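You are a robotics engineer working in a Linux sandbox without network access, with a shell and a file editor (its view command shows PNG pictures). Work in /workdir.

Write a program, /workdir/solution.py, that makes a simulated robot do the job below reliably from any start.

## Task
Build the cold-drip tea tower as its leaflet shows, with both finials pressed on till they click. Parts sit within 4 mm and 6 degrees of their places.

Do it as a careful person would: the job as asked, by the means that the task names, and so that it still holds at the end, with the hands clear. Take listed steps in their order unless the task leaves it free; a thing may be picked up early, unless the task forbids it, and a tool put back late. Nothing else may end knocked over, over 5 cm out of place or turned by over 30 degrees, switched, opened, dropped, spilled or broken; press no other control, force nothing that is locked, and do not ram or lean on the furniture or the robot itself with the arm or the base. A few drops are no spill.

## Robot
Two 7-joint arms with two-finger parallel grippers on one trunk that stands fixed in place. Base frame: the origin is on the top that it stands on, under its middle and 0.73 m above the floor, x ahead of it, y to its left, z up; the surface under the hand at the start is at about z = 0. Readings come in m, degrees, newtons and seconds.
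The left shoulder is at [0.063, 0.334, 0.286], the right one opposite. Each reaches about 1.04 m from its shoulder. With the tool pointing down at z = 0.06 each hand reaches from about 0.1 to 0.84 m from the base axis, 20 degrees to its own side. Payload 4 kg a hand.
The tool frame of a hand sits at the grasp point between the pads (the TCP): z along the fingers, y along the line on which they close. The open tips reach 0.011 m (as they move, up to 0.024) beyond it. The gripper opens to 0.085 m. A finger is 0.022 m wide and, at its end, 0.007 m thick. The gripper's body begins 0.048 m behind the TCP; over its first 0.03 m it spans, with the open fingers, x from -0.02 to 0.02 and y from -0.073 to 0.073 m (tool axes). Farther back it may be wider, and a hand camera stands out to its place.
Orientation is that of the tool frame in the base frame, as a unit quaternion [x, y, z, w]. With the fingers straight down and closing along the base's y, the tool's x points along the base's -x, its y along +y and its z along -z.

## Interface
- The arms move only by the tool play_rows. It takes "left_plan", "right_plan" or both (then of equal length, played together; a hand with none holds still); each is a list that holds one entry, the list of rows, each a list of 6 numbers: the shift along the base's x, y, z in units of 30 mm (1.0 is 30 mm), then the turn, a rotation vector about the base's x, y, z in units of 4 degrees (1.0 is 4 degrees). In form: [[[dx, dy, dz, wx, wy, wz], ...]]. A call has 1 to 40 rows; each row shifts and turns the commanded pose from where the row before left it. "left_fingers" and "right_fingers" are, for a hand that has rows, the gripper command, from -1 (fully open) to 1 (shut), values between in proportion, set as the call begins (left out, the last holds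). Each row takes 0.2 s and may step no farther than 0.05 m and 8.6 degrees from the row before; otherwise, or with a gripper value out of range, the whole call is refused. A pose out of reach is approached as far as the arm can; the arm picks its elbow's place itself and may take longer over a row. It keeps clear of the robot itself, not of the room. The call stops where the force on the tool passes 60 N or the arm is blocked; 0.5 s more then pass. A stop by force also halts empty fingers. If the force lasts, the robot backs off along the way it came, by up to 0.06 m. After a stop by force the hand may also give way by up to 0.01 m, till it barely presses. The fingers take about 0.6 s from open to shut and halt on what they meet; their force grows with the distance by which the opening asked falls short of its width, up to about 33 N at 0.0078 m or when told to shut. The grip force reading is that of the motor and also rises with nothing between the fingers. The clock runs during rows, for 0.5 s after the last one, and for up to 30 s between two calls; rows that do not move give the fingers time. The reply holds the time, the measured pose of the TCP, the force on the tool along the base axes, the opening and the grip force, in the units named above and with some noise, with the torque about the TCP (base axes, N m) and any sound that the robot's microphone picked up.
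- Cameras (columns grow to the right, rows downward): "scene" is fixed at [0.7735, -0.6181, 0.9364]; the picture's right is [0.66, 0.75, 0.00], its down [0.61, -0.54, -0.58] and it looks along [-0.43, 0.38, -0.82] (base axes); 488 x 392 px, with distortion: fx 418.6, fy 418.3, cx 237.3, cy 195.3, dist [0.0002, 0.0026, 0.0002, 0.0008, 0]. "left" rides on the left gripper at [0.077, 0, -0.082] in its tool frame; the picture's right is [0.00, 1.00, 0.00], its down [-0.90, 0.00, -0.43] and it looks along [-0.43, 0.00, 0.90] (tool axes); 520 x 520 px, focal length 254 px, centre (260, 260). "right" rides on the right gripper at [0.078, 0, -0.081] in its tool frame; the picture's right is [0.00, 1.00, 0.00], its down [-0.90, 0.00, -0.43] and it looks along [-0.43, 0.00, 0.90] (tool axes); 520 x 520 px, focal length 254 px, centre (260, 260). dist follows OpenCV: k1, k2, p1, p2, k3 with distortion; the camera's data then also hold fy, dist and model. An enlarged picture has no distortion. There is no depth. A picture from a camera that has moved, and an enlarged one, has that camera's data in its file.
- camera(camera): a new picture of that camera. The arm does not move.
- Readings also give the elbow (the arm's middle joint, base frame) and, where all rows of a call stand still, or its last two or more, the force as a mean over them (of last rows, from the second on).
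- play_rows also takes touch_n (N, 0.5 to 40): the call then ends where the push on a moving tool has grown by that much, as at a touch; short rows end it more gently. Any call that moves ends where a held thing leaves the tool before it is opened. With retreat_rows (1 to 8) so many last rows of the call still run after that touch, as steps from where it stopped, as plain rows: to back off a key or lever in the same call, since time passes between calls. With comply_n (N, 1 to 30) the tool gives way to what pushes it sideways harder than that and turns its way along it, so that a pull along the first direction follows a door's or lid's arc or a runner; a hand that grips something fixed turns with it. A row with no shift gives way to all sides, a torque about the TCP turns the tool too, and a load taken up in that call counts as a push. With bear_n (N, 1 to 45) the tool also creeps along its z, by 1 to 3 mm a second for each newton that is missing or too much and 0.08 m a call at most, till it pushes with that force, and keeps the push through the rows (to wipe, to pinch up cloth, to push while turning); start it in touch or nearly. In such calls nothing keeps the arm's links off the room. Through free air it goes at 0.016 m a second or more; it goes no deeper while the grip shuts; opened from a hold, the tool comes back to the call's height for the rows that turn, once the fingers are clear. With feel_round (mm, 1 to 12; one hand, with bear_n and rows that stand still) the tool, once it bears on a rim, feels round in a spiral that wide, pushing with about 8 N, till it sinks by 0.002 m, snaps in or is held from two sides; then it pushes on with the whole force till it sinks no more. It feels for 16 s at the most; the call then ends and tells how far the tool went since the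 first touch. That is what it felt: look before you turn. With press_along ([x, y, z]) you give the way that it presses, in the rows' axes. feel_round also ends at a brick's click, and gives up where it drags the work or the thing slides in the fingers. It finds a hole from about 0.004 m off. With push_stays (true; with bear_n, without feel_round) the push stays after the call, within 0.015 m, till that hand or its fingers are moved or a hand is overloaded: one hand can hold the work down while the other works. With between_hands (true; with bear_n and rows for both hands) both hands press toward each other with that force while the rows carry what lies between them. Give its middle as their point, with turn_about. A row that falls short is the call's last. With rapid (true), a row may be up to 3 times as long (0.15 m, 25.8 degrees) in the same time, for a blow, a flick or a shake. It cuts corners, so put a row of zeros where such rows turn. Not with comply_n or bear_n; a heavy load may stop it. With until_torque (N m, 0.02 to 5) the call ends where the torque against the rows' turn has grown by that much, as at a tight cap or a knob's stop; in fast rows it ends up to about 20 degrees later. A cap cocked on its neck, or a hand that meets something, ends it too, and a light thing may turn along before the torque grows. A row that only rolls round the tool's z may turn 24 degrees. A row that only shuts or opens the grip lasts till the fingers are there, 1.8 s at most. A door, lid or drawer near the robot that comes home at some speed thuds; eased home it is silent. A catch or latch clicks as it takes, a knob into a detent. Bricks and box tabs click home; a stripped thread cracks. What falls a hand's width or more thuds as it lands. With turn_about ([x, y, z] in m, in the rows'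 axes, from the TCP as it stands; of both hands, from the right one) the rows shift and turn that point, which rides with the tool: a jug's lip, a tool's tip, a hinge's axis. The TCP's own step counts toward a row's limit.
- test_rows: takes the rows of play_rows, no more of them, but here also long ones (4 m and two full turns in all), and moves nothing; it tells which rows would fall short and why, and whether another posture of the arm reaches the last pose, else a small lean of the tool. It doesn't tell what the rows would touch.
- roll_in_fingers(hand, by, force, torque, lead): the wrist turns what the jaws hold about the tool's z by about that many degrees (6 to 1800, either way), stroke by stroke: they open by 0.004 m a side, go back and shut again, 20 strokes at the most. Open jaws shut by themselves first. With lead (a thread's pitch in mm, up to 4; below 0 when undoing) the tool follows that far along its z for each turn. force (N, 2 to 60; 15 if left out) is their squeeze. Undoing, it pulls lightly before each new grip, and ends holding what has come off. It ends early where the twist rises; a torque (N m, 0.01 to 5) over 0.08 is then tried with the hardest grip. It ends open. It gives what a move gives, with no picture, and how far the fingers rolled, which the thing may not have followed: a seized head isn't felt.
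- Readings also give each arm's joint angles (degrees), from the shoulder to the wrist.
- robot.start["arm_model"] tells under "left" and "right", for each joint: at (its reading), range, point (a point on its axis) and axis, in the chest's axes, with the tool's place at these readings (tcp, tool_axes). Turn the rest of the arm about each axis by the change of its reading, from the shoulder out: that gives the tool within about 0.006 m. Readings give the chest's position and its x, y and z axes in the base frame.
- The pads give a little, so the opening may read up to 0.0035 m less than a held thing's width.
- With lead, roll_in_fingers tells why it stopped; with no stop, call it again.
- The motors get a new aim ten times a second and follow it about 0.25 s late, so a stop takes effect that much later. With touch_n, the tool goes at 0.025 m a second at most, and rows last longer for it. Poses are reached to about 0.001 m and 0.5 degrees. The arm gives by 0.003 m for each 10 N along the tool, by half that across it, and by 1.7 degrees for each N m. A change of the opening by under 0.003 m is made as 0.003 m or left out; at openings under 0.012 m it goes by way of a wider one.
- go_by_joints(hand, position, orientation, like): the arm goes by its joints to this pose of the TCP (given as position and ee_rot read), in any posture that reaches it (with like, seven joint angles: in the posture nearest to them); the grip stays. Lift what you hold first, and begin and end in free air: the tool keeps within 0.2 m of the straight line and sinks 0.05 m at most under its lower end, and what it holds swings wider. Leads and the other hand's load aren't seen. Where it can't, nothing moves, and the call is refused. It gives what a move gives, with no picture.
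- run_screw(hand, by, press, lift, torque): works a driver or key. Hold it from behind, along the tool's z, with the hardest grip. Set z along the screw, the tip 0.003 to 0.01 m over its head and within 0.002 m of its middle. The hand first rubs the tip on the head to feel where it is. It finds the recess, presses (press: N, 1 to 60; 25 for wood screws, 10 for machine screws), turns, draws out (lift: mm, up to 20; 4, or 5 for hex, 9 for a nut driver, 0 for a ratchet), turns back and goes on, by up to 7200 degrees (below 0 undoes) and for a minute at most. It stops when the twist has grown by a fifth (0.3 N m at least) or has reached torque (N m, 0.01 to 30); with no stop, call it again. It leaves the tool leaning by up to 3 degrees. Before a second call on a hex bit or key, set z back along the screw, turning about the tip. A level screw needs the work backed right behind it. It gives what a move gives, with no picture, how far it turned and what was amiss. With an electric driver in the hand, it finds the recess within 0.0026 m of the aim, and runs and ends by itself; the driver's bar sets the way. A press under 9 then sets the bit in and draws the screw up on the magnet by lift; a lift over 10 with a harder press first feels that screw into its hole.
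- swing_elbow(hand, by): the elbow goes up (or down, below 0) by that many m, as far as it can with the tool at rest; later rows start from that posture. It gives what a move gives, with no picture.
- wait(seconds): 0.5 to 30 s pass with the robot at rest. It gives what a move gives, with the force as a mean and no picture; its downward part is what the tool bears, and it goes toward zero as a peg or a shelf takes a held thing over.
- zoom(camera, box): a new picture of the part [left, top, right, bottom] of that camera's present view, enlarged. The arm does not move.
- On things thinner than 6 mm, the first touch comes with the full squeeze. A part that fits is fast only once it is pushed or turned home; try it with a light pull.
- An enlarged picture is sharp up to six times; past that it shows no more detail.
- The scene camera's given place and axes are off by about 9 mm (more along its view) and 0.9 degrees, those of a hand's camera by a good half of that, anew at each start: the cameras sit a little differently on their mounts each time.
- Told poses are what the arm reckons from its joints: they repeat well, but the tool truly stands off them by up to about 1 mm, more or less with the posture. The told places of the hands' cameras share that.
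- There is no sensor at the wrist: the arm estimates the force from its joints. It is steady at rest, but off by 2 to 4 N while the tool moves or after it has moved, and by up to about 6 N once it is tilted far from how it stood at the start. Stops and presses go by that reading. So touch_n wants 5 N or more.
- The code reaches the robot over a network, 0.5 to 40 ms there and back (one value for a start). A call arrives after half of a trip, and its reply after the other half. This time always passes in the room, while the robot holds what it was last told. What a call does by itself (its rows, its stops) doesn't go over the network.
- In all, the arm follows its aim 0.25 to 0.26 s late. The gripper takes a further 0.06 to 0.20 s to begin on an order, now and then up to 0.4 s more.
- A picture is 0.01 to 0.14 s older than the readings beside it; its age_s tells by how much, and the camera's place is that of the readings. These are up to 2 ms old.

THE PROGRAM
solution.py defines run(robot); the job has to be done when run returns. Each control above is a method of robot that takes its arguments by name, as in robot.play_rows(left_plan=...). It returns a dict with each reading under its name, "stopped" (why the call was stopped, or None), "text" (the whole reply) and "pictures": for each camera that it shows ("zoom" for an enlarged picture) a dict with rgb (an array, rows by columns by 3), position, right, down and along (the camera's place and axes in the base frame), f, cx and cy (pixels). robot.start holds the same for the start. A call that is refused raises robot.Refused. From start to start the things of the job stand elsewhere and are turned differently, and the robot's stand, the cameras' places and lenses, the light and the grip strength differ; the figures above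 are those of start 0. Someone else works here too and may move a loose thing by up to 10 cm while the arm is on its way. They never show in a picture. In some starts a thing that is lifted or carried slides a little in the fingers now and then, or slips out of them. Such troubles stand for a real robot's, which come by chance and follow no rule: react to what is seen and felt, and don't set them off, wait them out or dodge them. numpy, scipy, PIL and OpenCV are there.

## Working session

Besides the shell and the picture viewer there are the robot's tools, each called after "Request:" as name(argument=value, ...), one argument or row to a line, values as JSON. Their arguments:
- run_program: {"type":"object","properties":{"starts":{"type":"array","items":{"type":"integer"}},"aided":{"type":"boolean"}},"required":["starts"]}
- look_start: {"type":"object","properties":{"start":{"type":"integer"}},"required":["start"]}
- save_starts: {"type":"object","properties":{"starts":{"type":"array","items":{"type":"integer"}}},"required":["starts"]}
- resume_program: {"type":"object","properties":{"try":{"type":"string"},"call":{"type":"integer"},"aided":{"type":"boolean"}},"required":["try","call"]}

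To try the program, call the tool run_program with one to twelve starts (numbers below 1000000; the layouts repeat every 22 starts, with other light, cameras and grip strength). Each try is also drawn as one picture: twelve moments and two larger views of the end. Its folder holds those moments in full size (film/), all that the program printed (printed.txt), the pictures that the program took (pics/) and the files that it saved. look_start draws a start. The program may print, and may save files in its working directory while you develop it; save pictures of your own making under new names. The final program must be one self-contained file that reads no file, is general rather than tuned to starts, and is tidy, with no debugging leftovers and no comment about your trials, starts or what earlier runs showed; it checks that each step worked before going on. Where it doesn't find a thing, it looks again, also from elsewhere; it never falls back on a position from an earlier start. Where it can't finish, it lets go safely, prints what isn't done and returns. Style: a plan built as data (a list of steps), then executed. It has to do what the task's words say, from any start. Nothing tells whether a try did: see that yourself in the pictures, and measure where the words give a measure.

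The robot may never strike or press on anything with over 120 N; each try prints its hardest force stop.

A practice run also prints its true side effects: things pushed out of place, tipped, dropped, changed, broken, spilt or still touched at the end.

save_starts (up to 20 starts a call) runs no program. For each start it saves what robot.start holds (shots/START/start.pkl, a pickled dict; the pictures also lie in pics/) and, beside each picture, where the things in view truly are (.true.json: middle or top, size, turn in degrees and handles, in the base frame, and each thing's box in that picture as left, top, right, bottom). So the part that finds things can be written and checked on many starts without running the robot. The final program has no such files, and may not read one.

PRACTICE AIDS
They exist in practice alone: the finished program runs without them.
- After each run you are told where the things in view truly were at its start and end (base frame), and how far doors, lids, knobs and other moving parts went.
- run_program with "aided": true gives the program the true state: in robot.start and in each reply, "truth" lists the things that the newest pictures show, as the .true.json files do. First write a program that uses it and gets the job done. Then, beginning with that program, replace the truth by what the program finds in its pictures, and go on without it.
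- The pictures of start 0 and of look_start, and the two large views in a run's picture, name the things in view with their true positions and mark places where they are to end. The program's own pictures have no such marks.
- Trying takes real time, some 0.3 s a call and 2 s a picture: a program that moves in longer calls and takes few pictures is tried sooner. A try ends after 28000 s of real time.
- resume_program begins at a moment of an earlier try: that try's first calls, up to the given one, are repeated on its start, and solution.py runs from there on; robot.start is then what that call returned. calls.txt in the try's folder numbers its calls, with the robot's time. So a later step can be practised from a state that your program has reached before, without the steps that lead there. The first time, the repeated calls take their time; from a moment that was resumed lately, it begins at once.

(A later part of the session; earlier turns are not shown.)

```bash
cd /workdir/dev; cat src/10_head* src/20_parts*
```

```text
"""Build the cold-drip tea tower with two arms and their hand cameras.

The job is the list PLAN, which follows the leaflet. Every part is found in the
hand cameras' pictures, picked by whichever hand suits it, measured in the
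fingers, lowered onto its seat by feel and then checked by eye.

Lengths are in millimetres and angles in degrees. A frame is a 4 x 4 matrix in the
base frame. A hand pose is [x, y, z, heading, tilt]: the fingers close along a level
line, the hand's camera lies towards the heading, and a positive tilt leans the
wrist that way.
"""
import contextlib
import itertools
from dataclasses import dataclass, field

import cv2
import numpy as np
from scipy.ndimage import gaussian_filter1d, map_coordinates, maximum_filter1d
from scipy.spatial.transform import Rotation
from scipy.stats import qmc


class Setback(Exception):
    """A move or a check did not go as it should."""


class NoPath(Setback):
    """A pose cannot be reached without coming too near to something."""


class Missing(Setback):
    """A thing is not where it was last seen."""

    def __init__(self, thing):
        super().__init__(f"the {thing.kind.name} is not where it was")
        self.thing = thing


# ---------------------------------------------------------------- geometry

UP = np.array([0.0, 0.0, 1.0])


def wrap(angle):
    return (angle + 180) % 360 - 180


def level(heading):
    """The level unit vectors with these headings."""
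    a = np.radians(heading)
    return np.stack([np.cos(a), np.sin(a), np.zeros_like(a)], -1)


def heading_of(vector):
    return np.degrees(np.arctan2(vector[..., 1], vector[..., 0]))


def unit(vector):
    return vector / np.maximum(np.linalg.norm(vector, axis=-1, keepdims=True), 1e-9)


def frame_at(origin, heading=0.0, lean=0.0):
    """A frame whose x axis has this heading and whose z axis leans towards it."""
    frame = np.eye(4)
    frame[:3, :3] = Rotation.from_euler("ZY", [heading, lean], degrees=True).as_matrix()
    frame[:3, 3] = origin
    return frame


def aimed(origin, axis):
    """A frame with this z axis and a level y axis."""
    return frame_at(origin, heading_of(axis), angle_between(unit(axis), UP))


def placed(frame, points):
    return np.asarray(points, float) @ frame[:3, :3].T + frame[:3, 3]


def within(frame, points):
    return (points - frame[:3, 3]) @ frame[:3, :3]


def nudged(frame, change):
    """The frame after a shift along its own axes and a turn about them."""
    step = np.eye(4)
    step[:3, :3] = Rotation.from_rotvec(change[3:], degrees=True).as_matrix()
    step[:3, 3] = change[:3]
    return frame @ step


def blended(a, b, share):
    """The frame that lies this share of the way from a to b."""
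    step = np.linalg.inv(a) @ b
    return nudged(a, share * np.append(step[:3, 3], Rotation.from_matrix(step[:3, :3]).as_rotvec(degrees=True)))


def angle_between(a, b):
    return np.degrees(np.arccos(np.clip(np.dot(a, b), -1, 1)))


def circle(radius, z, x=0.0, count=24):
    return level(np.arange(count) * 360 / count) * radius + [x, 0, z]


@dataclass
class Block:
    """A box, or a cylinder along z, about the origin of its frame."""
    frame: np.ndarray
    half: tuple
    round: bool = False

    def distance(self, points):
        """How far each point is from the block; negative inside."""
        local = within(self.frame, points)
        x, y, z = np.moveaxis(np.abs(local) - self.half, -1, 0)
        if self.round:
            side = np.hypot(local[..., 0], local[..., 1]) - self.half[0]
        else:
            side = np.hypot(np.maximum(x, 0), np.maximum(y, 0)) + np.minimum(np.maximum(x, y), 0)
        return np.hypot(np.maximum(side, 0), np.maximum(z, 0)) + np.minimum(np.maximum(side, z), 0)

    def hides(self, eye, points, margin=0.0):
        """Whether the block, grown by a margin, stands between the eye and each point."""
        start, half = within(self.frame, eye), np.add(self.half, margin)
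        ray = within(self.frame, points) - start + 1e-9
        enter, leave = (-np.sign(ray) * half - start) / ray, (np.sign(ray) * half - start) / ray
        enter, leave = enter.max(-1), leave.min(-1)
        if self.round:
            flat = (ray[..., :2] ** 2).sum(-1)
            nearest = -ray[..., :2] @ start[:2] / flat
            chord = np.sqrt(np.maximum(nearest ** 2 + (half[0] ** 2 - start[:2] @ start[:2]) / flat, 0))
            enter, leave = np.maximum(enter, nearest - chord), np.minimum(leave, nearest + chord)
        return np.maximum(enter, 0) < np.minimum(leave, 1)


def box(frame, middle, half):
    return Block(frame @ frame_at(middle), half)


def rod(a, b, radius):
    """The block of a round rod from a to b."""
    a, b = np.array(a, float), np.array(b, float)
    return Block(aimed((a + b) / 2, b - a), (radius, radius, np.linalg.norm(b - a) / 2), True)


# ---------------------------------------------------------------- the parts and the plan

@dataclass(frozen=True)
class Kind:
    """The shape of a part about its foot, and how it is gripped and seated."""
    name: str
    tint: str                 # the look of its material
    profile: tuple = ()       # outline of a round part from the foot up: (radius, z)
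    slab: tuple = ()          # half length, half width and height of a flat part
    rings: tuple = ()         # the circles that show on it: (radius, z) or (radius, z, x)
    pegs: tuple = ()          # upright pegs: (radius, z of the top, x)
    width: float = 0          # between the fingers
    grip_low: float = 0       # the lowest z that the fingers may reach
    grip_lying: float = 0     # the z at which it is gripped when it lies on its side
    plunge: float = 0         # how far it sinks after it has met its seat
    plain: float = 0.42       # the least quality of a close fit that counts as seeing it
    stances: tuple = ((0, 0),)    # how it may rest, the usual way first: (lean, z of the foot)

    @property
    def height(self):
        return max([tier[1] for tier in self.profile + self.pegs + self.rings] + list(self.slab[2:]))

    @property
    def radius(self):
        return np.hypot(*self.slab[:2]) if self.slab else max(r for r, _ in self.profile)

    def pinched_at(self, by_ends):
        """The z that comes midway between the pads when it is gripped lying: by its ends, or across."""
        return self.height / 2 if by_ends else self.grip_lying


PEG_X = 60
BASE = Kind("base", "slate", slab=(99.9, 59.9, 21), pegs=((4.2, 39, -PEG_X), (4.2, 39, PEG_X)),
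            rings=((32.3, 22, 0), (3.5, 40, -PEG_X), (3.5, 40, PEG_X)))
FLASK = Kind("flask", "glass", ((29, 0), (29, 50), (20.5, 67), (23.1, 80)),
             rings=((29, 0), (27, 3), (23.1, 80), (21, 80)),
             width=58, grip_low=32, grip_lying=35, plunge=6, stances=((0, 0), (90, 29)))
WALNUT = Kind("walnut column", "walnut", ((10, 0), (10, 95), (4.5, 95), (4.5, 120), (3.4, 121)),
              rings=((10, 0), (10, 95), (3.4, 121)),
              width=20, grip_low=66, grip_lying=78, plunge=18, plain=0.5, stances=((0, 6), (0, 0), (90, 10)))
SHELF = Kind("shelf", "walnut", slab=(78, 28, 10), rings=((20.4, 10), (6.5, 10, -PEG_X), (6.5, 10, PEG_X)),
             width=56, grip_low=-4, plunge=26, stances=((0, 16), (0, 0)))
BREW = Kind("brew glass", "glass", ((18, 0), (18, 14), (25, 14), (25, 64)),
            rings=((18, 14), (25, 14), (25, 64), (22, 64), (22, 18), (6, 18), (2, 18)),
            width=50, grip_low=32, grip_lying=45, plunge=14, stances=((0, 0), (90, 25)))
BASKET = Kind("leaf basket", "leaves", ((21, 0), (21, 38), (26, 38), (26, 47)),
              rings=((21, 0), (26, 38), (26, 47), (18.3, 47)), width=52, grip_low=37, grip_lying=42, plunge=38,
              stances=((0, 0), (82.5, 20.8)))
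BRASS = Kind("brass column", "brass", ((8, 0), (8, 85), (4.5, 85), (4.5, 105), (3.4, 106)),
             rings=((8, 0), (8, 85), (3.4, 106)),
             width=16, grip_low=56, grip_lying=68, plunge=16, plain=0.5, stances=((0, 6), (0, 0), (90, 8)))
FINIAL = Kind("finial", "brass", ((9.4, 0), (9.4, 13.6), (11, 19), (9, 24.5), (3.8, 28), (0, 28)),
              rings=((9.3, 0), (5.4, 0), (9.4, 13.6)),
              width=22, grip_low=4, grip_lying=19, plunge=11, plain=0.6, stances=((85.5, 9.5), (0, 0), (180, 28)))
WATER = Kind("water glass", "glass", ((18, 0), (18, 14), (29, 14), (29, 88)),
             rings=((18, 14), (29, 14), (29, 88), (26, 88), (9.5, 32), (7.5, 32)),
             width=58, grip_low=55, grip_lying=60, plunge=14, stances=((0, 0), (90, 29)))
LID = Kind("lid", "walnut", ((25, 0), (25, 6), (29, 6), (29, 18)), rings=((29, 6), (29, 18), (5.5, 18)),
           width=58, grip_low=7, plunge=6)
NEEDLE = Kind("drip needle", "slate", ((2.5, 0), (2.5, 86), (9, 86), (9, 102)), rings=((9, 86), (9, 102)),
              width=18, grip_low=87, grip_lying=94, plunge=82, stances=((0, 20), (86, 2.5)))
RODS = {WALNUT, BRASS, NEEDLE}    # they stand in the rack, and may come to lie on it in any way
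RACK = Kind("column rack", "beech", slab=(102.5, 60, 20))
REST = Kind("shelf rest", "beech", slab=(55, 45, 6))
LEAFLET = Kind("leaflet", "paper", slab=(153, 210, 1), stances=((-60, 133),))


@dataclass(frozen=True)
class Step:
    """Seat a part on another one, at x along the base and with its foot at z, or press it home there."""
    panel: int                # the leaflet's panel
    action: str
    kind: Kind
    on: Kind
    x: float
    z: float

    def __str__(self):
        side = "" if self.x == 0 else " (first)" if self.x < 0 else " (second)"
        return f"panel {self.panel}: {self.action} the {self.kind.name}{side}"


PLAN = [
    Step(2, "seat", FLASK, BASE, 0, 16),
    Step(2, "seat", WALNUT, BASE, -PEG_X, 22),
    Step(2, "seat", WALNUT, BASE, PEG_X, 22),
    Step(3, "seat", SHELF, WALNUT, 0, 117),
    Step(4, "seat", BREW, SHELF, 0, 113),
    Step(4, "seat", BASKET, BREW, 0, 139),
    Step(5, "seat", BRASS, WALNUT, -PEG_X, 127),
    Step(5, "seat", BRASS, WALNUT, PEG_X, 127),
    Step(6, "seat", SHELF, BRASS, 0, 212),
    Step(6, "seat", FINIAL, BRASS, -PEG_X, 224),
    Step(6, "press", FINIAL, BRASS, -PEG_X, 222),
    Step(6, "seat", FINIAL, BRASS, PEG_X, 224),
    Step(6, "press", FINIAL, BRASS, PEG_X, 222),
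    Step(7, "seat", WATER, SHELF, 0, 208),
    Step(8, "seat", LID, WATER, 0, 290),
    Step(8, "seat", NEEDLE, LID, 0, 226),
]


@dataclass(eq=False)
class Thing:
    kind: Kind
    frame: np.ndarray

    @property
    def foot(self):
        return self.frame[:3, 3]

    @property
    def axis(self):
        return self.frame[:3, 2]

    @property
    def middle(self):
        return self.foot + self.axis * self.kind.height / 2

    @property
    def top(self):
        return self.foot + self.axis * self.kind.height

    @property
    def upright(self):
        return self.axis[2] > 0.9

    @property
    def lying(self):
        return abs(self.axis[2]) < 0.9

    @property
    def lean(self):
        return angle_between(self.axis, UP)

    @property
    def tumbled(self):
        """Whether a loose part rests in none of its kind's stances."""
        return all(abs(lean - self.lean) + abs(z - self.foot[2]) > 0.1 for lean, z in self.kind.stances)

    @property
    def heading(self):
        return heading_of(self.frame[:3, 1]) - 90

    @property
    def points(self):
        return placed(self.frame, surface_points(self.kind))

    def apart(self, other):
        """How far its foot or its top is from those of another thing."""
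        return max(np.linalg.norm(self.foot - other.foot), np.linalg.norm(self.top - other.top))

    def copy(self):
        return Thing(self.kind, self.frame.copy())

    def blocks(self, fit=max):
        """Blocks that hold the thing, or with fit=min, blocks that lie inside it."""
        kind, blocks = self.kind, []
        if kind.slab:
            length, width, height = kind.slab
            blocks.append(Block(self.frame @ frame_at([0, 0, height / 2]), (length, width, height / 2)))
        tiers = [(fit(r0, r1), z0, z1, 0) for low, high in itertools.pairwise(kind.profile) if high[1] > low[1]
                 for (r0, z0), (r1, z1) in itertools.pairwise(
                     np.linspace(low, high, 5 if fit is min and low[0] != high[0] else 2))]
        for radius, low, high, x in tiers + [(r, 0, top, x) for r, top, x in kind.pegs]:
            middle = self.frame @ frame_at([x, 0, (low + high) / 2])
            blocks.append(Block(middle, (radius, radius, (high - low) / 2), True))
        return blocks


def stood(kind, stance, point, heading):
    """The frame of a part that rests so, with its middle over a point."""
    lean, z = stance
    out = level(heading) * np.sin(np.radians(lean)) * kind.height / 2
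    return frame_at([*(point - out)[:2], z], heading, lean)


def surface_points(kind):
    """Points spread over the outside of a part, in its own frame."""
    if kind.slab:
        length, width, height = kind.slab
        return np.array(list(itertools.product(np.linspace(-length, length, 9), (-width, 0, width), (0, height))))
    return np.vstack([circle(r0 + (r1 - r0) * t, z0 + (z1 - z0) * t, count=8)
                      for (r0, z0), (r1, z1) in itertools.pairwise(kind.profile)
                      for t in np.linspace(0, 1, 2 + int((z1 - z0) // 25))])


def solid_blocks(things):
    """Blocks for as much of these things as one cannot see through."""
    return [block for thing in things if thing.kind.tint != "glass" for block in thing.blocks()]
```

```bash
cd /workdir/dev; cat src/70_job*
```

```text
# ---------------------------------------------------------------- doing the job

TOUCH = 8                     # newtons that count as a touch
ATTEMPTS = 12                 # how often a step may be begun
# Where each hand looks to take in the table: along and across its front edge.
LOOKOUTS = {"left": ((560, -130), (300, -130), (60, -200), (90, -480)),
            "right": ((130, -480), (320, -480), (330, -200), (620, -250), (560, -500))}
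# From where a hand looks at one spot: turn, tilt and distance.
ROUND_VIEWS = ((-100, 0, 250), (-40, -25, 270), (0, 0, 370), (40, 25, 270), (100, 0, 250))
SEARCH_VIEWS = ((-70, 25, 340), (0, -25, 340), (0, 0, 360), (70, 25, 340))
# Where a part is offered to its seat, one after the other: along and across the hand's heading.
OFFERS = ((0, 0), (0, 0), (2, 0), (-2, 0), (0, 1.5), (0, -1.5))


class Builder:
    """The skills that the plan's steps call for."""

    def __init__(self, robot):
        self.rig = Rig(robot)
        self.bench = Bench(self.rig.arms)
        self.pressed = []

    # -------- moving

    def check_hold(self, arm):
        """Make sure that a held part is still in the fingers, and not caught by a thinner bit farther up."""
        thing = arm.held
        if thing and arm.opening < 3:
            arm.held = None
            raise Missing(thing)
        if thing and arm.opening < arm.span - 5:
            arm.span, arm.grip = arm.opening, nudged(arm.grip, [0, 0, -slide_room(thing.kind) + 8, 0, 0, 0])
            raise Setback(f"the {thing.kind.name} has slipped down in the fingers")

    def refuse(self, arm, goal):
        """Give up a goal, so that another one is chosen next time."""
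        arm.barred.append(goal)
        raise NoPath(f"no clear path for the {arm.name} hand")

    def arrive(self, arm, goal, reply):
        """Check that a move has ended at its goal, with the part still in the fingers."""
        if reply["stopped"]:
            self.rig.call("wait", seconds=1)
        self.check_hold(arm)
        if "leant on" in reply["text"]:
            self.refuse(arm, goal)
        if np.linalg.norm(arm.pose[:3] - goal[:3]) > 5:
            raise Setback(f"the {arm.name} hand was held up: {reply['stopped'] or 'out of reach'}")

    def go(self, arm, goal, opening=None, clear_of=0):
        """Travel to a pose, in stages if need be, clear of all that is known and of a height over the table."""
        blocks = self.bench.obstacles(arm, parked=False) + [carpet(clear_of)]
        self.raise_elbow(arm, blocks, DRIFT)
        for _ in range(4):
            poses = route(arm, goal, arm.laden(max(arm.opening, opening or 0)), blocks)
            if poses is None:
                break
            self.arrive(arm, poses[-1], self.rig.play(arm, poses, opening))
            there = np.allclose(tool_frame(poses[-1]), tool_frame(goal), atol=0.01)
            self.raise_elbow(arm, blocks, DRIFT if there else 3)
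            if there:
                return
        self.refuse(arm, goal)

    def raise_elbow(self, arm, blocks, drift):
        """Put an elbow that has drifted aside by this much up again, if the hand has room to stray meanwhile."""
        goal = arm.pose
        if abs(arm.joints[2]) > drift and arm.can_unfold(arm.joints, goal, arm.laden(arm.opening), blocks):
            self.arrive(arm, goal, self.rig.unfold(arm, goal))

    def check_links(self, arm, goal):
        """Make sure that the elbow, as it now stands, stays clear of everything on the way straight down to a pose."""
        poses = straight(arm.pose, goal, 12)
        _, elbows = arm.follow(poses)
        if arm.link_gap(poses[:len(elbows)], self.bench.obstacles(arm), elbows).min() < -5:
            self.refuse(arm, goal)

    def slide(self, arm, goal, **options):
        if goal[2] < arm.pose[2] - 3:
            self.check_links(arm, goal)
        self.arrive(arm, goal, self.rig.line(arm, goal, **options))

    def rise(self, arm, height):
        self.slide(arm, raised(pose_of(arm.aim), height), stride=10)

    def lower(self, arm, goal, force=TOUCH):
        """Go down towards a pose till the hand, or what it holds, bears on something."""
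        self.check_links(arm, goal)
        reply = self.rig.line(arm, goal, stride=3, touch_n=force)
        self.arrive(arm, arm.pose, reply)

    def park(self, arm, clear_of=0):
        pose = self.bench.park_pose(arm)
        if np.linalg.norm(arm.pose[:3] - pose[:3]) > 10:
            self.go(arm, pose, clear_of=clear_of)

    def use(self, arm, clear_of=0):
        """Leave the table to one arm."""
        self.park(self.bench.other(arm), clear_of)

    def overlook(self, arm, pose, heights, opening=None):
        """Go to the first of these heights over a pose at which the hand has room."""
        poses = np.array([raised(pose, height) for height in heights])
        costs = awkwardness(arm, poses, opening or arm.opening, 0, self.bench.obstacles(arm))
        self.go(arm, poses[np.argmax(costs < 5) if costs.min() < 5 else -1], opening)

    # -------- finding

    def visit(self, arm, looks, clear_of):
        """Go to these looks (point, turn, tilt, distance), as far as the arm can, and take a picture at each."""
        self.use(arm, clear_of)
        for look in looks:
            with contextlib.suppress(NoPath):
                self.go(arm, vantage(self.bench, arm, *look, clear_of), None if arm.held else FULL_OPENING, clear_of)
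                yield self.rig.picture(arm)

    def scan_table(self, turn, clear_of):
        return [view for arm in self.rig.arms for view in self.visit(
            arm, [(placed(self.bench.edge, [*spot, 0]), turn, 0, 450) for spot in LOOKOUTS[arm.name]], clear_of)]

    def get_ready(self):
        """Raise the arms, find the table, the leaflet and the base, gauge the cameras and find the parts."""
        bench, rig = self.bench, self.rig
        for arm in rig.arms:
            if arm.pose[2] < 340:
                self.slide(arm, raised(arm.pose, 340 - arm.pose[2]))
        for arm in rig.arms:
            rig.unfold(arm, bench.park_pose(arm))
        left, right = rig.arms
        self.go(left, left.from_polar([400, -20, 420, 0, 0]))
        views = [rig.picture(left), rig.picture(right)]
        bench.edge = Survey(views, bench.fixtures()).table_edge()
        for turn in (0, 50, -50):
            views += self.scan_table(turn, 280)
            survey = Survey(views, bench.fixtures())
            bench.edge = survey.table_edge()
            found = [survey.candidates(kind, kind.stances[0], bench.on_table(GRID), 1) for kind in (LEAFLET, BASE)]
            if all(best and best[0][0] > 0.25 for best in found):
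                bench.leaflet, bench.base = (best[0][1] for best in found)
                break
        else:
            raise Setback("the base and the leaflet were not found")
        for arm in reversed(rig.arms):
            views += self.gauge_camera(arm)
        for reach in (60, 10):
            fit(views, [bench.leaflet], sliding(reach, 3), MAST)
        self.take_stock(views, False)
        self.search(left)
        bench.holders += [Thing(REST, frame_at(shelf.foot * [1, 1, 0], shelf.heading))
                          for shelf in bench.loose if shelf.kind is SHELF]

    def gauge_camera(self, arm):
        """Look at the base from all round to learn how the camera sits; the wide views taken for it."""
        base = self.bench.base
        for _ in range(3):
            wide, close, arm.mount = [], [], np.eye(4)
            for view in self.visit(arm, [(base.foot, *wish) for wish in ROUND_VIEWS], LOOSE_HEIGHT):
                wide.append(view)
                close.append(self.rig.picture(arm, base.points, 25))
            if len(wide) > 2:
                match_readings(arm, wide)
                if calibrate(arm, wide + close, base, self.bench.fixtures()) > 0.55:
                    return wide
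            self.find_tower(arm)
        raise Setback(f"the {arm.name} camera could not be gauged")

    def find_tower(self, arm):
        """Find the base anew near its last place, and with it all that stands on it."""
        bench, base = self.bench, self.bench.base
        top = max(LOOSE_HEIGHT, *(thing.points[:, 2].max() for thing in bench.tower()))
        views = list(self.visit(arm, [(base.foot, turn, 0, top + 260) for turn in (-70, 0, 70)], top))
        near = np.linalg.norm(GRID - base.foot, axis=2) < 160
        for _, found in Survey(views, bench.fixtures()).candidates(BASE, BASE.stances[0], near, 2):
            turn = wrap(2 * (found.heading - base.heading)) / 2
            change = frame_at(found.foot, base.heading + turn) @ np.linalg.inv(base.frame)
            if self.fit_tower(views, change, sliding(14, 6)):
                return

    def fit_tower(self, views, change, freedoms):
        """Fit the tower, moved by a change, to these views; whether they plainly show it, and it is left there."""
        tower = [Thing(thing.kind, change @ thing.frame) for thing in self.bench.tower()]
        if fit(views, tower, freedoms, self.bench.fixtures()) < BASE.plain:
            return False
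        for thing, seen in zip(self.bench.tower(), tower):
            thing.frame = seen.frame
        return True

    def wanted(self):
        """The kinds of the parts that are still needed and have no known place."""
        kinds = [step.kind for step in PLAN if step.action == "seat"] + [RACK]
        for thing in self.bench.things() + [arm.held for arm in self.rig.arms if arm.held]:
            if thing.kind in kinds:
                kinds.remove(thing.kind)
        return kinds

    def take_stock(self, views, any_way):
        """Add the wanted parts that these views show, in their usual stances or in any way."""
        bench = self.bench
        blocks = bench.fixtures() + [block for thing in bench.tower() + bench.loose for block in thing.blocks()]
        allowed = bench.on_table(GRID) & np.all([block.distance(GRID + UP * 10) > 4 for block in blocks], axis=0)
        survey = Survey(views, blocks, self.screens(None))
        for thing in survey.find(self.wanted(), allowed, bench.things(), any_way, bench.mistaken):
            (bench.holders if thing.kind is RACK else bench.loose).append(thing)

    def search(self, arm, near=None):
        """Look for the wanted parts: round the place where one was last seen, then all over the table."""
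        views = []
        if near is not None:
            views += self.visit(arm, [(near * [1, 1, 0], *wish) for wish in SEARCH_VIEWS], LOOSE_HEIGHT)
            self.take_stock(views, True)
        for turn in (50, -50):
            if set(self.wanted()) - {RACK}:
                views += self.scan_table(turn, LOOSE_HEIGHT)
                self.take_stock(views, True)
                self.bench.mistaken.clear()

    def screens(self, thing):
        """The blocks that may hide a thing from a camera."""
        return self.bench.fixtures() + solid_blocks(other for other in self.bench.things() if other is not thing)

    def sight(self, arm, thing, reach, earlier=()):
        """Look closely at a loose part and put its place right; the view that was taken."""
        before, view = thing.frame, self.rig.picture(arm, thing.points, reach + 4)
        fitter = fit_any_way if thing.kind is FINIAL and reach >= 8 else fit_loose
        if fitter([*earlier, view], thing, reach, self.screens(thing)) < thing.kind.plain:
            thing.frame = before
            raise Missing(thing)
        return view

    def check_neighbours(self, arm, thing):
        """Make sure that the tall parts round one are still where the hand's way takes them to be."""
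        near = [other for other in self.bench.loose if other is not thing and other.kind.height > 40
                and np.linalg.norm(other.foot - thing.foot) < 220
                and not any(other.apart(old) < 10 for old in self.bench.mistaken)]
        view = near and self.rig.picture(arm)
        for other in near:
            blocks = self.screens(other)
            if shown_share(view, other, blocks) > 0.6 and all(
                    fit([view], [other.copy()], sliding(reach), blocks) < 0.45 for reach in (2, 6)):
                self.sight(arm, other, 9)

    # -------- picking

    def take_hold(self, arm, thing, grasp):
        """Shut the fingers on a part by this grasp; False if the look from above calls for a new choice."""
        rise, opening = lift_height(thing), ready_opening(thing.kind)
        hold, expected = np.linalg.inv(thing.frame) @ tool_frame(grasp), thing.points
        self.overlook(arm, grasp, np.linspace(max(rise, 160 - grasp[2]), rise, 4), opening)
        self.sight(arm, thing, 9)
        if np.linalg.norm(thing.points - expected, axis=1).max() > 5:
            return False
        self.check_neighbours(arm, thing)
        self.slide(arm, raised(pose_of(thing.frame @ hold), rise), stride=5, touch_n=TOUCH)
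        view = self.sight(arm, thing, 4)
        self.slide(arm, raised(pose_of(thing.frame @ hold), rise))
        self.slide(arm, pose_of(thing.frame @ hold), stride=5, touch_n=TOUCH)
        self.sight(arm, thing, 1.5, [view])
        self.slide(arm, pose_of(thing.frame @ hold))
        self.rig.fingers(arm, 0)
        if not -4.5 < arm.opening - thing.kind.width < 7:
            self.rig.fingers(arm, opening)
            raise Missing(thing)
        return True

    def pick(self, arm, thing, grasp):
        """Take a part and lift it clear; whether it is in the hand. A grasp that goes wrong is not chosen again."""
        self.use(arm)
        try:
            if not self.take_hold(arm, thing, grasp):
                return False
        except Setback:
            arm.barred.append(grasp)
            raise
        self.bench.loose.remove(thing)
        arm.take(thing)
        self.rise(arm, lift_height(thing))
        return True

    def let_go(self, arm):
        """Open the fingers and rise clear of the part."""
        thing, arm.held = arm.held, None
        self.rig.fingers(arm, ready_opening(thing.kind))
        self.rise(arm, lift_height(thing) - 10)

    def put_down(self, arm, pose):
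        """Lower the held part at a pose till it rests, and leave it there."""
        thing = arm.held
        self.go(arm, raised(pose, lift_height(Thing(thing.kind, tool_frame(pose) @ arm.grip))))
        self.lower(arm, raised(pose, -4))
        if arm.pose[2] - pose[2] > slide_room(thing.kind):
            self.refuse(arm, pose)
        thing.frame = resting(thing)
        self.bench.loose.append(thing)
        self.let_go(arm)

    def shift(self, things, seat):
        """Stand up or move one of these parts, none of which can be brought to the seat as it is."""
        ways = list(filter(None, (best_shift(self.bench, thing, seat) for thing in things)))
        if not ways:
            self.bench.forget_setbacks()
            raise Setback(f"the {things[0].kind.name} cannot be reached")
        _, thing, arm, grasp, pose = min(ways, key=lambda way: way[0])
        if self.pick(arm, thing, grasp):
            self.put_down(arm, pose)
            self.bench.used_spots.append(thing.middle * [1, 1, 0])

    def fetch(self, step):
        """Get the part of a step into a hand that can seat it."""
        for _ in range(8):
            things, seat = [thing for thing in self.bench.loose if thing.kind is step.kind], self.bench.seat(step)
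            if not things:
                raise Setback(f"no {step.kind.name} was found")
            way = best_way(self.bench, things, seat)
            if way is None:
                self.shift(things, seat)
            elif self.pick(way[2], way[1], way[3]):
                return way[2]
        raise Setback(f"the {step.kind.name} was not picked up")

    # -------- seating

    def sight_tower(self, arm, reach, earlier=()):
        """Look at the tower and put its place right; this view and the earlier ones."""
        points = np.vstack([thing.points for thing in self.bench.tower()])
        views = [*earlier, self.rig.picture(arm, points, reach + 4)]
        freedoms, change = sliding(reach, reach / 3), frame_at(-UP * self.bench.base.foot[2])
        if earlier:
            freedoms, change = freedoms + [[0, 0, 1, 0, 0, 0]], np.eye(4)
        if not self.fit_tower(views, change, freedoms):
            raise Missing(self.bench.base)
        return views

    def line_up(self, arm, step):
        """See the seat from both sides, then hold the part just over it; the pose in which the part will sit."""
        bench, thing = self.bench, arm.held
        poses, costs = placement_costs(bench, arm, thing, arm.grip, bench.seat(step))
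        if not np.isfinite(costs.min()):
            arm.barred.append(arm.source)
            self.put_down(arm, arm.source)
            raise Setback(f"the {thing.kind.name} cannot be seated as it was held")
        choice, low, views = costs.argmin(), thing.kind.plunge + 25, []
        high = max(max(part.points[:, 2].max() for part in bench.tower()) + 25 - step.z, low + 25)
        aside = level(poses[choice, 3] + 90) * (80 if thing.kind.slab else 35)
        aside *= np.sign(aside @ (arm.pose - poses[choice])[:3])
        for shift, height in ((aside, high), (-aside, low + 15)):
            with contextlib.suppress(NoPath):
                self.overlook(arm, shifted(poses[choice], shift), np.linspace(height, low + 10, 4))
                views = self.sight_tower(arm, 3 if views else 8, views)
        self.go(arm, raised(placements(thing.kind, arm.grip, bench.seat(step))[choice], low))
        views = self.sight_tower(arm, 2 if views else 8, views)
        views.append(self.rig.picture(arm, np.vstack([thing.points, thing.points - UP * (low + 10)]), 4))
        fit_held(views[-1], arm)
        for support in bench.supports(step).values():
            fit(views, [support], sliding(1.5, 0.5 * bool(support.kind.slab)), self.screens(support))
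        return placements(thing.kind, arm.grip, bench.seat(step))[choice]

    def offer(self, arm, step, along, across):
        """Lower the held part onto its seat, so far off the seen place; whether it went all the way down."""
        goal = self.line_up(arm, step)
        goal = shifted(goal, along * level(goal[3]) + across * level(goal[3] + 90))
        lowest = self.bench.seat(step)[2, 3] + min(step.kind.plunge / 2, 6)
        self.slide(arm, raised(goal, step.kind.plunge + 10))
        for force in (TOUCH, 14):
            self.lower(arm, raised(goal, -force * 0.6), force)
            if arm.held.foot[2] > lowest:
                fit_held(self.rig.picture(arm, arm.held.points, 12), arm)
            if arm.held.foot[2] <= lowest:
                return True
        self.rise(arm, lowest + step.kind.plunge + 25 - arm.held.foot[2])
        return False

    def seat(self, step):
        """Bring a part to its seat, lower it by feel, let go and look at it."""
        if step not in self.bench.built:
            arm = next((arm for arm in self.rig.arms if arm.held), None) or self.fetch(step)
            if not any(self.offer(arm, step, *offset) for offset in OFFERS):
                self.put_down(arm, arm.source)
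                raise Setback(f"the {step.kind.name} did not go down onto its seat")
            self.bench.built[step] = Thing(step.kind, self.bench.seat(step))
            self.let_go(arm)
        self.inspect(self.busy_arm(), step)

    def inspect(self, arm, step):
        """Make sure that a part sits in its place, with looks from elsewhere if the first one leaves a doubt."""
        bench, thing = self.bench, self.bench.built[step]
        looks = self.visit(arm, [(thing.middle, turn, 0, 220) for turn in (-60, 60)], LOOSE_HEIGHT)
        for view in itertools.chain([None], looks):
            if view:
                self.sight_tower(arm, 6)
            expected, close = thing.frame, self.rig.picture(arm, thing.points, 10)
            quality = fit([close], [thing], sliding(5, bool(thing.kind.slab)), self.screens(thing))
            if quality > thing.kind.plain and np.linalg.norm(thing.foot - expected[:3, 3]) < 3:
                return
            thing.frame = expected
        del bench.built[step]
        raise Missing(thing)

    def press(self, step):
        """Press a finial home with the tips of the shut fingers, till it clicks."""
        bench, rig = self.bench, self.rig
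        seated = next(done for done in bench.built if done.kind is FINIAL and done.x == step.x)
        finial = bench.built[seated]

        def on_top(heading):
            return pose_with([0, 0, finger_tip(0)], finial.foot + UP * FINIAL.height, heading, 0)

        poses = np.array([on_top(heading) for heading in range(0, 360, 15)])
        costs = np.array([awkwardness(arm, poses, 0, 30, bench.obstacles(arm, finial))
                          + 2 * (arm is not self.busy_arm()) for arm in rig.arms])
        which, choice = np.unravel_index(costs.argmin(), costs.shape)
        arm = rig.arms[which]
        self.use(arm)
        self.go(arm, raised(poses[choice], 30), 0)
        self.sight_tower(arm, 4)
        self.inspect(arm, seated)
        pose = on_top(poses[choice, 3])
        self.go(arm, raised(pose, 30), 0)
        for force in (18, 26, 34):
            if rig.snaps == len(self.pressed):
                self.slide(arm, raised(pose, 6))
                rig.line(arm, raised(pose, -force), stride=1.2, touch_n=force)
        self.slide(arm, raised(pose, 30))
        if rig.snaps == len(self.pressed):
            raise Setback("the finial did not click")
        self.pressed.append(step)
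        rig.snaps = len(self.pressed)
        finial.frame = frame_at(UP * (step.z - seated.z)) @ finial.frame

    # -------- the whole

    def busy_arm(self):
        """The arm that is farther from where it waits."""
        return max(self.rig.arms, key=lambda arm: np.linalg.norm(arm.pose[:3] - self.bench.park_pose(arm)[:3]))

    def recover(self, setback):
        """Get the hands into free air and the knowledge of the table right again."""
        bench, arm, near = self.bench, self.busy_arm(), None
        if arm.pose[2] < LOOSE_HEIGHT + 30:
            self.rig.line(arm, raised(arm.pose, 60), stride=5, touch_n=15)
        if arm.held and arm.span < arm.held.kind.width - 5:
            self.put_down(arm, arm.source)
        if isinstance(setback, NoPath):
            self.park(arm)
        elif isinstance(setback, Missing) and setback.thing is bench.base:
            self.find_tower(arm)
        elif isinstance(setback, Missing):
            near = setback.thing.middle
            bench.mistaken.append(setback.thing)
            bench.loose = [thing for thing in bench.loose if thing is not setback.thing]
        if not arm.held:
            self.search(arm, near)

    def carry_out(self, plan):
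        """Do the steps in their order, going back to one whose part has come off; those that are not done."""
        done, begun, setback = set(), dict.fromkeys(plan, 0), None
        while to_do := [step for step in plan if step not in done or step.action == "seat"
                        and step not in self.bench.built]:
            step = to_do[0]
            begun[step] += 1
            if begun[step] > ATTEMPTS:
                break
            try:
                if setback:
                    self.recover(setback)
                getattr(self, step.action)(step)
                done.add(step)
                setback = None
                self.bench.forget_setbacks()
            except Setback as trouble:
                print(f"{step}: {trouble}")
                setback = trouble
        return to_do

    def stand_back(self):
        """Put back whatever is still held and take both hands away."""
        for arm in sorted(self.rig.arms, key=lambda arm: arm is not self.busy_arm()):
            for _ in range(2):
                with contextlib.suppress(Setback):
                    if arm.held:
                        self.put_down(arm, arm.source)
                    self.park(arm)


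def run(robot):
    builder, to_do = Builder(robot), PLAN
    try:
        builder.get_ready()
        to_do = builder.carry_out(PLAN)
    except Setback as setback:
        print(f"Could not begin: {setback}")
    builder.stand_back()
    print("Not done: " + "; ".join(map(str, to_do)) if to_do else "The tower is built.")
```

```bash
cd /workdir/dev; cat src/30_arm* 
```

```text
# ---------------------------------------------------------------- arms: reach and clearance

FULL_OPENING = 85
MAST = [rod([0, 0, 0], [0, 0, 60], 52), box(np.eye(4), [0, 0, 75], (48, 32, 25)),
        box(np.eye(4), [-25, 0, 108], (100, 30, 22)), rod([0, 0, 100], [-230, 0, 1000], 26)]
# The edges of an open finger's pad that the hand's camera sees, in the tool frame.
PAD_LINES = (((11, 49.05, -25), (11, 49.05, 5)), ((11, 43.9, -25), (11, 43.9, 5)), ((-11, 42.5, -24), (-11, 42.5, 4)),
             ((11, 44.5, -26.4), (11, 49, -26.4)), ((-6, 42.5, 11), (6, 42.5, 11)), ((9.5, 44, 9.7), (9.5, 48.5, 9.7)))
# The ranges of the joints: with the elbow up, the third joint being zero, and with the elbow drifting aside.
JOINT_LIMITS = np.array([[-165, 165], [-35, 100], [12, 141], [-150, 150], [12, 114], [-160, 160]])
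DRIFT_LIMITS = ((-170, -60, -65, 8, -170, 8, -170), (170, 115, 65, 144, 170, 116, 170))
DRIFT = 28                        # of the third joint, beyond which the elbow is put up again
# The links as spheres: how far along from the elbow to the wrist or to the shoulder, and the radius.
FOREARM = np.array([(0, 92), (0.2, 70), (0.4, 60), (0.6, 60), (0.8, 60)])
UPPER_ARM = np.array([(0.15, 85), (0.3, 70), (0.45, 62)])
WRIST = np.array([(-26, 50), (26, 50)])       # along the axis of its bend


def finger_tip(opening):
    """How far the finger tips reach beyond the grasp point."""
    return np.sqrt(57.15 ** 2 - (36.8 - (FULL_OPENING - opening) / 2) ** 2) - 32.7


def hand_spheres(opening):
    """The hand as spheres (x, y, z, radius) in the tool frame."""
    tip, pad = finger_tip(opening), opening / 2
    finger = [(x, pad + 3, tip - 3, 3) for x in (-8, 0, 8)]
    finger += [(x, pad + 7, tip - back, 7) for x in (-5, 5) for back in (14, 24, 34)]
    finger += [(x, y, z, 13) for x in (-7, 7) for y, z in
               ((pad + 9, tip - 49), (pad + 20, tip - 56), (pad / 2 + 38, -68), (56, -86), (26, -63), (8, -61))]
    finger += [(62, 27, -152, 27)]
    body = [(0, 0, z, 44) for z in range(-122, -320, -38)]
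    body += [(0, 0, -92, 26), (-38, 0, -96, 20), (-38, 0, -116, 20), (85, 0, -100, 25), (55, 0, -118, 12)]
    return np.array(body + finger + [(x, -y, z, r) for x, y, z, r in finger], float)


def finger_blocks(tool, opening):
    """The fingers and the palm, as they stand in the way of the hand's camera."""
    tip, pad = finger_tip(opening), opening / 2
    blocks = [box(tool, [0, 0, -100], (38, 50, 37))]
    for side in (-1, 1):
        root, knuckle = np.array([0, side * 12.7, -84]), np.array([0, side * (pad + 7), tip - 51])
        link = rod(root, knuckle, 6.5)
        blocks += [box(tool, [0, side * (pad + 3.7), tip - 19], (11, 3.7, 19)),
                   box(tool, [0, side * (pad + 10), tip - 34], (13.5, 7, 25)),
                   box(tool, [0, side * (pad + 30), tip - 72], (15, 23, 30)),
                   Block(tool @ link.frame, (6.5, 20, link.half[2] + 6))]
    return blocks


def tool_axes(poses):
    """The tool's axes, as columns, at these hand poses."""
    ahead, tilt = level(poses[..., 3]), np.radians(poses[..., 4:5])
    x = ahead * np.cos(tilt) - UP * np.sin(tilt)
    z = -ahead * np.sin(tilt) - UP * np.cos(tilt)
    return np.stack([x, np.cross(z, x), z], -1)


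def tool_frame(pose):
    frame = np.eye(4)
    frame[:3, :3], frame[:3, 3] = tool_axes(pose), pose[:3]
    return frame


def pose_of(frame):
    heading, along = heading_of(frame[:3, 1]) + 90, frame[:3, 2]
    return np.array([*frame[:3, 3], heading, np.degrees(np.arctan2(-along @ level(heading), -along[2]))])


def pose_with(point_in_tool, point, heading, tilt):
    """The hand pose that brings a point of the tool frame to a point of the room."""
    pose = np.array([0, 0, 0, heading, tilt], float)
    pose[:3] = point - tool_axes(pose) @ point_in_tool
    return pose


def straight(start, goal, stride):
    """The poses, a row apart, that lead straight from one pose to another."""
    change = goal - start
    change[3] = wrap(change[3])
    rows = int(max(np.linalg.norm(change[:3]) / stride, np.linalg.norm(change[3:]) / 7)) + 1
    return start + change * np.arange(1, rows + 1)[:, None] / rows


def shifted(poses, shift):
    return poses + np.append(shift, [0, 0])


def raised(poses, height):
    return shifted(poses, UP * height)


def grip_of(pose, thing):
    """A part's frame in the tool frame, once the pads have squared it up and have it midway between them."""
    grip, sideways = np.linalg.inv(tool_frame(pose)) @ thing.frame, np.array([0.0, 1.0, 0.0])
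    by_ends = abs(grip[1, 2]) > 0.7
    height = thing.kind.pinched_at(by_ends)
    pinch = placed(grip, UP * height) * [1, 0, 1]
    y, z = np.copysign(1, grip[1, 1]) * sideways, unit(grip[:3, 2] * [1, 0, 1])
    if by_ends:
        y, z = UP, np.copysign(1, grip[1, 2]) * sideways
    grip[:3] = np.column_stack([np.cross(y, z), y, z, pinch - height * z])
    return grip


def least_gap(points, radii, blocks, skip):
    """The least gap, up to 60, between the blocks and each set of spheres; a few of them tell which sets are near."""
    gap = np.full(len(points), 60.0)
    for block in blocks:
        near = block.distance(points[:, ::skip]).min(1) < 150
        if near.any():
            gap[near] = np.minimum(gap[near], (block.distance(points[near]) - radii).min(1))
    return gap


def hand_gap(poses, hand, blocks):
    """The least gap between the blocks and the spheres of a hand, per pose."""
    return least_gap(poses[:, None, :3] + hand[:, :3] @ tool_axes(poses).transpose(0, 2, 1), hand[:, 3], blocks, 4)


class Arm:
    """One arm: its geometry, where it stands and what it holds."""

    def __init__(self, name, start):
        self.name = name
        model = start["arm_model"][name]
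        points = 1000 * (np.array(model["point"] + [model["tcp"]]) + start["chest position"])
        self.start_points, self.start_axes, self.start_joints = points, np.array(model["axis"]), model["at"]
        self.start_turn = np.transpose(model["tool_axes"])
        self.shoulder = np.array([points[0, 0], points[0, 1], points[1, 2]])
        self.upper, self.fore, self.hand = np.linalg.norm(points[[3, 5, 7]] - points[[1, 3, 5]], axis=1)
        self.sense = -np.sign(model["axis"][0][2])    # the right arm is the left one's mirror image
        self.mount = np.eye(4)                        # how the camera truly sits, against what is told
        self.datum = np.eye(4)                        # brings the camera's told place into line with the tool's
        self.held = None
        self.grip = None                              # the held part's frame in the tool frame
        self.span = None                              # the opening at which that part is held
        self.source = None                            # the pose in which it was gripped
        self.barred = []                              # poses that have not worked out during this step
        self.read(start)
        self.aim = self.frame                         # where the tool was last told to go
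        self.camera = np.linalg.inv(self.frame) @ View(start["pictures"][name], self).told
        self.focal = start["pictures"][name]["f"]

    def read(self, reply):
        self.frame = np.eye(4)
        self.frame[:3, :3] = Rotation.from_quat(reply[self.name + "_ee_rot"]).as_matrix()
        self.frame[:3, 3] = 1000 * np.array(reply[self.name + "_position"])
        self.opening = 1000 * reply[self.name + "_opening"]
        self.force = np.array(reply[self.name + "_wrist_force"])
        self.joints = np.array(reply[self.name + "_joint angles"], float)
        if self.held:
            self.held.frame = self.frame @ self.grip

    def take(self, thing):
        """Let a part ride with the tool."""
        self.held, self.grip, self.span = thing, grip_of(self.pose, thing), self.opening
        self.source = self.pose
        thing.frame = self.frame @ self.grip

    @property
    def pose(self):
        return pose_of(self.frame)

    def posture(self, poses):
        """Joint angles (the third is left out: it is zero), elbow and wrist, elbow up."""
        axes = tool_axes(poses)
        wrist = poses[..., :3] - self.hand * axes[..., 2]
        reach = wrist - self.shoulder
        bearing, out = heading_of(reach), np.hypot(reach[..., 0], reach[..., 1])
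        cosine = (out ** 2 + reach[..., 2] ** 2 - self.upper ** 2 - self.fore ** 2) / (2 * self.upper * self.fore)
        bend = np.arccos(np.clip(cosine, -1, 1))
        lift = np.arctan2(out, reach[..., 2]) - np.arctan2(self.fore * np.sin(bend),
                                                           self.upper + self.fore * np.cos(bend))
        ahead = level(bearing)
        elbow = self.shoulder + self.upper * (ahead * np.sin(lift)[..., None] + UP * np.cos(lift)[..., None])
        along, side = unit(wrist - elbow), np.cross(UP, ahead)
        turn = np.stack([np.cross(side, along), side, along], -2) @ axes
        angles = np.degrees([lift, bend, np.arctan2(turn[..., 1, 2], turn[..., 0, 2]),
                             np.arccos(np.clip(turn[..., 2, 2], -1, 1)),
                             np.arctan2(-turn[..., 2, 1], turn[..., 2, 0])])
        return np.stack([-bearing, *angles], -1), elbow, wrist

    def joint_angles(self, pose):
        angles = self.posture(pose)[0]
        return np.insert(angles * [self.sense, 1, 1, self.sense, 1, self.sense], 2, 0)

    def joint_room(self, poses):
        """How far the tightest joint stays from its limit."""
        angles = self.posture(poses)[0]
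        return np.minimum(angles - JOINT_LIMITS[:, 0], JOINT_LIMITS[:, 1] - angles).min(-1)

    def chain(self, joints):
        """At these joint angles: a point on each joint's axis and the grasp point, the axes, and the tool's axes."""
        points, axes, turn = self.start_points.copy(), self.start_axes.copy(), self.start_turn
        for i, angle in enumerate(np.radians(joints - self.start_joints)):
            swing = cv2.Rodrigues(axes[i] * angle)[0]
            points[i + 1:] = points[i] + (points[i + 1:] - points[i]) @ swing.T
            axes[i + 1:], turn = axes[i + 1:] @ swing.T, swing @ turn
        return points, axes, turn

    def follow(self, poses):
        """Joint angles and elbow along these poses, taken with the least joint motion, till the posture turns odd."""
        joints, track = self.joints, []
        low, high = np.minimum(DRIFT_LIMITS[0], joints - 3), np.maximum(DRIFT_LIMITS[1], joints + 3)
        points, axes, turn = self.chain(joints)
        for pose in poses:
            jacobian = np.vstack([np.cross(axes, points[7] - points[:7]).T / 1000, axes.T])
            wanted = np.append((pose[:3] - points[7]) / 1000, cv2.Rodrigues(tool_axes(pose) @ turn.T)[0])
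            joints = joints + np.degrees(jacobian.T @ np.linalg.solve(jacobian @ jacobian.T + 1e-5 * np.eye(6), wanted))
            if track and ((joints < low) | (joints > high)).any():
                break
            points, axes, turn = self.chain(joints)
            track.append((joints, points[3]))
        return map(np.array, zip(*track))

    def can_unfold(self, joints, pose, hand, blocks):
        """Whether there is room to go from these joint angles to the elbow-up posture, while the hand strays."""
        chains = [self.chain(between) for between in np.linspace(joints, self.joint_angles(pose), 7)]
        poses = np.array([pose_of(np.column_stack([turn, points[7]])) for points, _, turn in chains])
        elbows = np.array([points[3] for points, _, _ in chains])
        stray = np.linalg.norm(poses[:, :3] - poses[0, :3], axis=1).max()
        return (self.joint_room(pose) > 0 and self.link_gap(poses, blocks, elbows).min() > 0
                and hand_gap(poses, hand, blocks).min() > min(20 + stray, 50))

    def laden(self, opening):
        """The hand and what it holds, as spheres in the tool frame."""
        load = placed(self.grip, surface_points(self.held.kind)) if self.held else np.zeros((0, 3))
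        return np.vstack([hand_spheres(opening), np.column_stack([load, np.zeros(len(load))])])

    def link_gap(self, poses, blocks, elbow=None):
        """The least gap between the blocks and the arm's links, per pose; the elbow is up unless it is given."""
        _, elbow_up, wrist = self.posture(poses)
        elbow = elbow_up if elbow is None else elbow
        bend = unit(np.cross(wrist - elbow, tool_axes(poses)[..., 2]))
        points = [elbow + (wrist - elbow) * t for t in FOREARM[:, 0]] + [wrist + bend * side for side in WRIST[:, 0]]
        points += [elbow + (self.shoulder - elbow) * t for t in UPPER_ARM[:, 0]]
        return least_gap(np.stack(points, 1), np.vstack([FOREARM, WRIST, UPPER_ARM])[:, 1], blocks, 1)

    def pedestal(self):
        x, y, z = self.shoulder
        return [rod([x, y, 0], [x, y, z + 50], 58), rod([x, y, z - 110], [x, y, z + 65], 85)]

    def blocks(self, pose):
        """This arm at a pose, as an obstacle for the other one."""
        _, elbow, wrist = self.posture(pose)
        frame = tool_frame(pose)
        return [rod(self.shoulder, elbow + 60 * unit(elbow - self.shoulder), 90),
                rod(elbow, wrist + 50 * unit(wrist - elbow), 90),
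                rod(placed(frame, [25, 0, 50]), placed(frame, [25, 0, -350]), 115)]

    def polar(self, pose):
        """A pose as distance and bearing from the shoulder, z, heading against the bearing, and tilt."""
        out = pose[:2] - self.shoulder[:2]
        return np.array([np.hypot(*out), heading_of(out), pose[2], wrap(pose[3] - heading_of(out)), pose[4]])

    def from_polar(self, polar):
        polar = np.asarray(polar, float)
        place = self.shoulder[:2] + polar[..., :1] * level(polar[..., 1])[..., :2]
        return np.concatenate([place, polar[..., 2:3], polar[..., 1:2] + polar[..., 3:4], polar[..., 4:]], -1)

    def sweep(self, corners):
        """Poses, a row apart, along arcs about the shoulder through these polar corners, with a pause at each."""
        legs = []
        for a, b in itertools.pairwise(corners):
            d = b - a
            length = np.linalg.norm([d[0], np.radians(d[1]) * max(a[0], b[0]), d[2]])
            rows = max(length / 36, np.hypot(d[1] + d[3], d[4]) / 7.5, abs(d[1]) / 7.5)
            legs += [np.linspace(a, b, int(np.ceil(rows)) + 1)] * bool(rows > 0.001)
        return self.from_polar(np.vstack(legs or corners))
```

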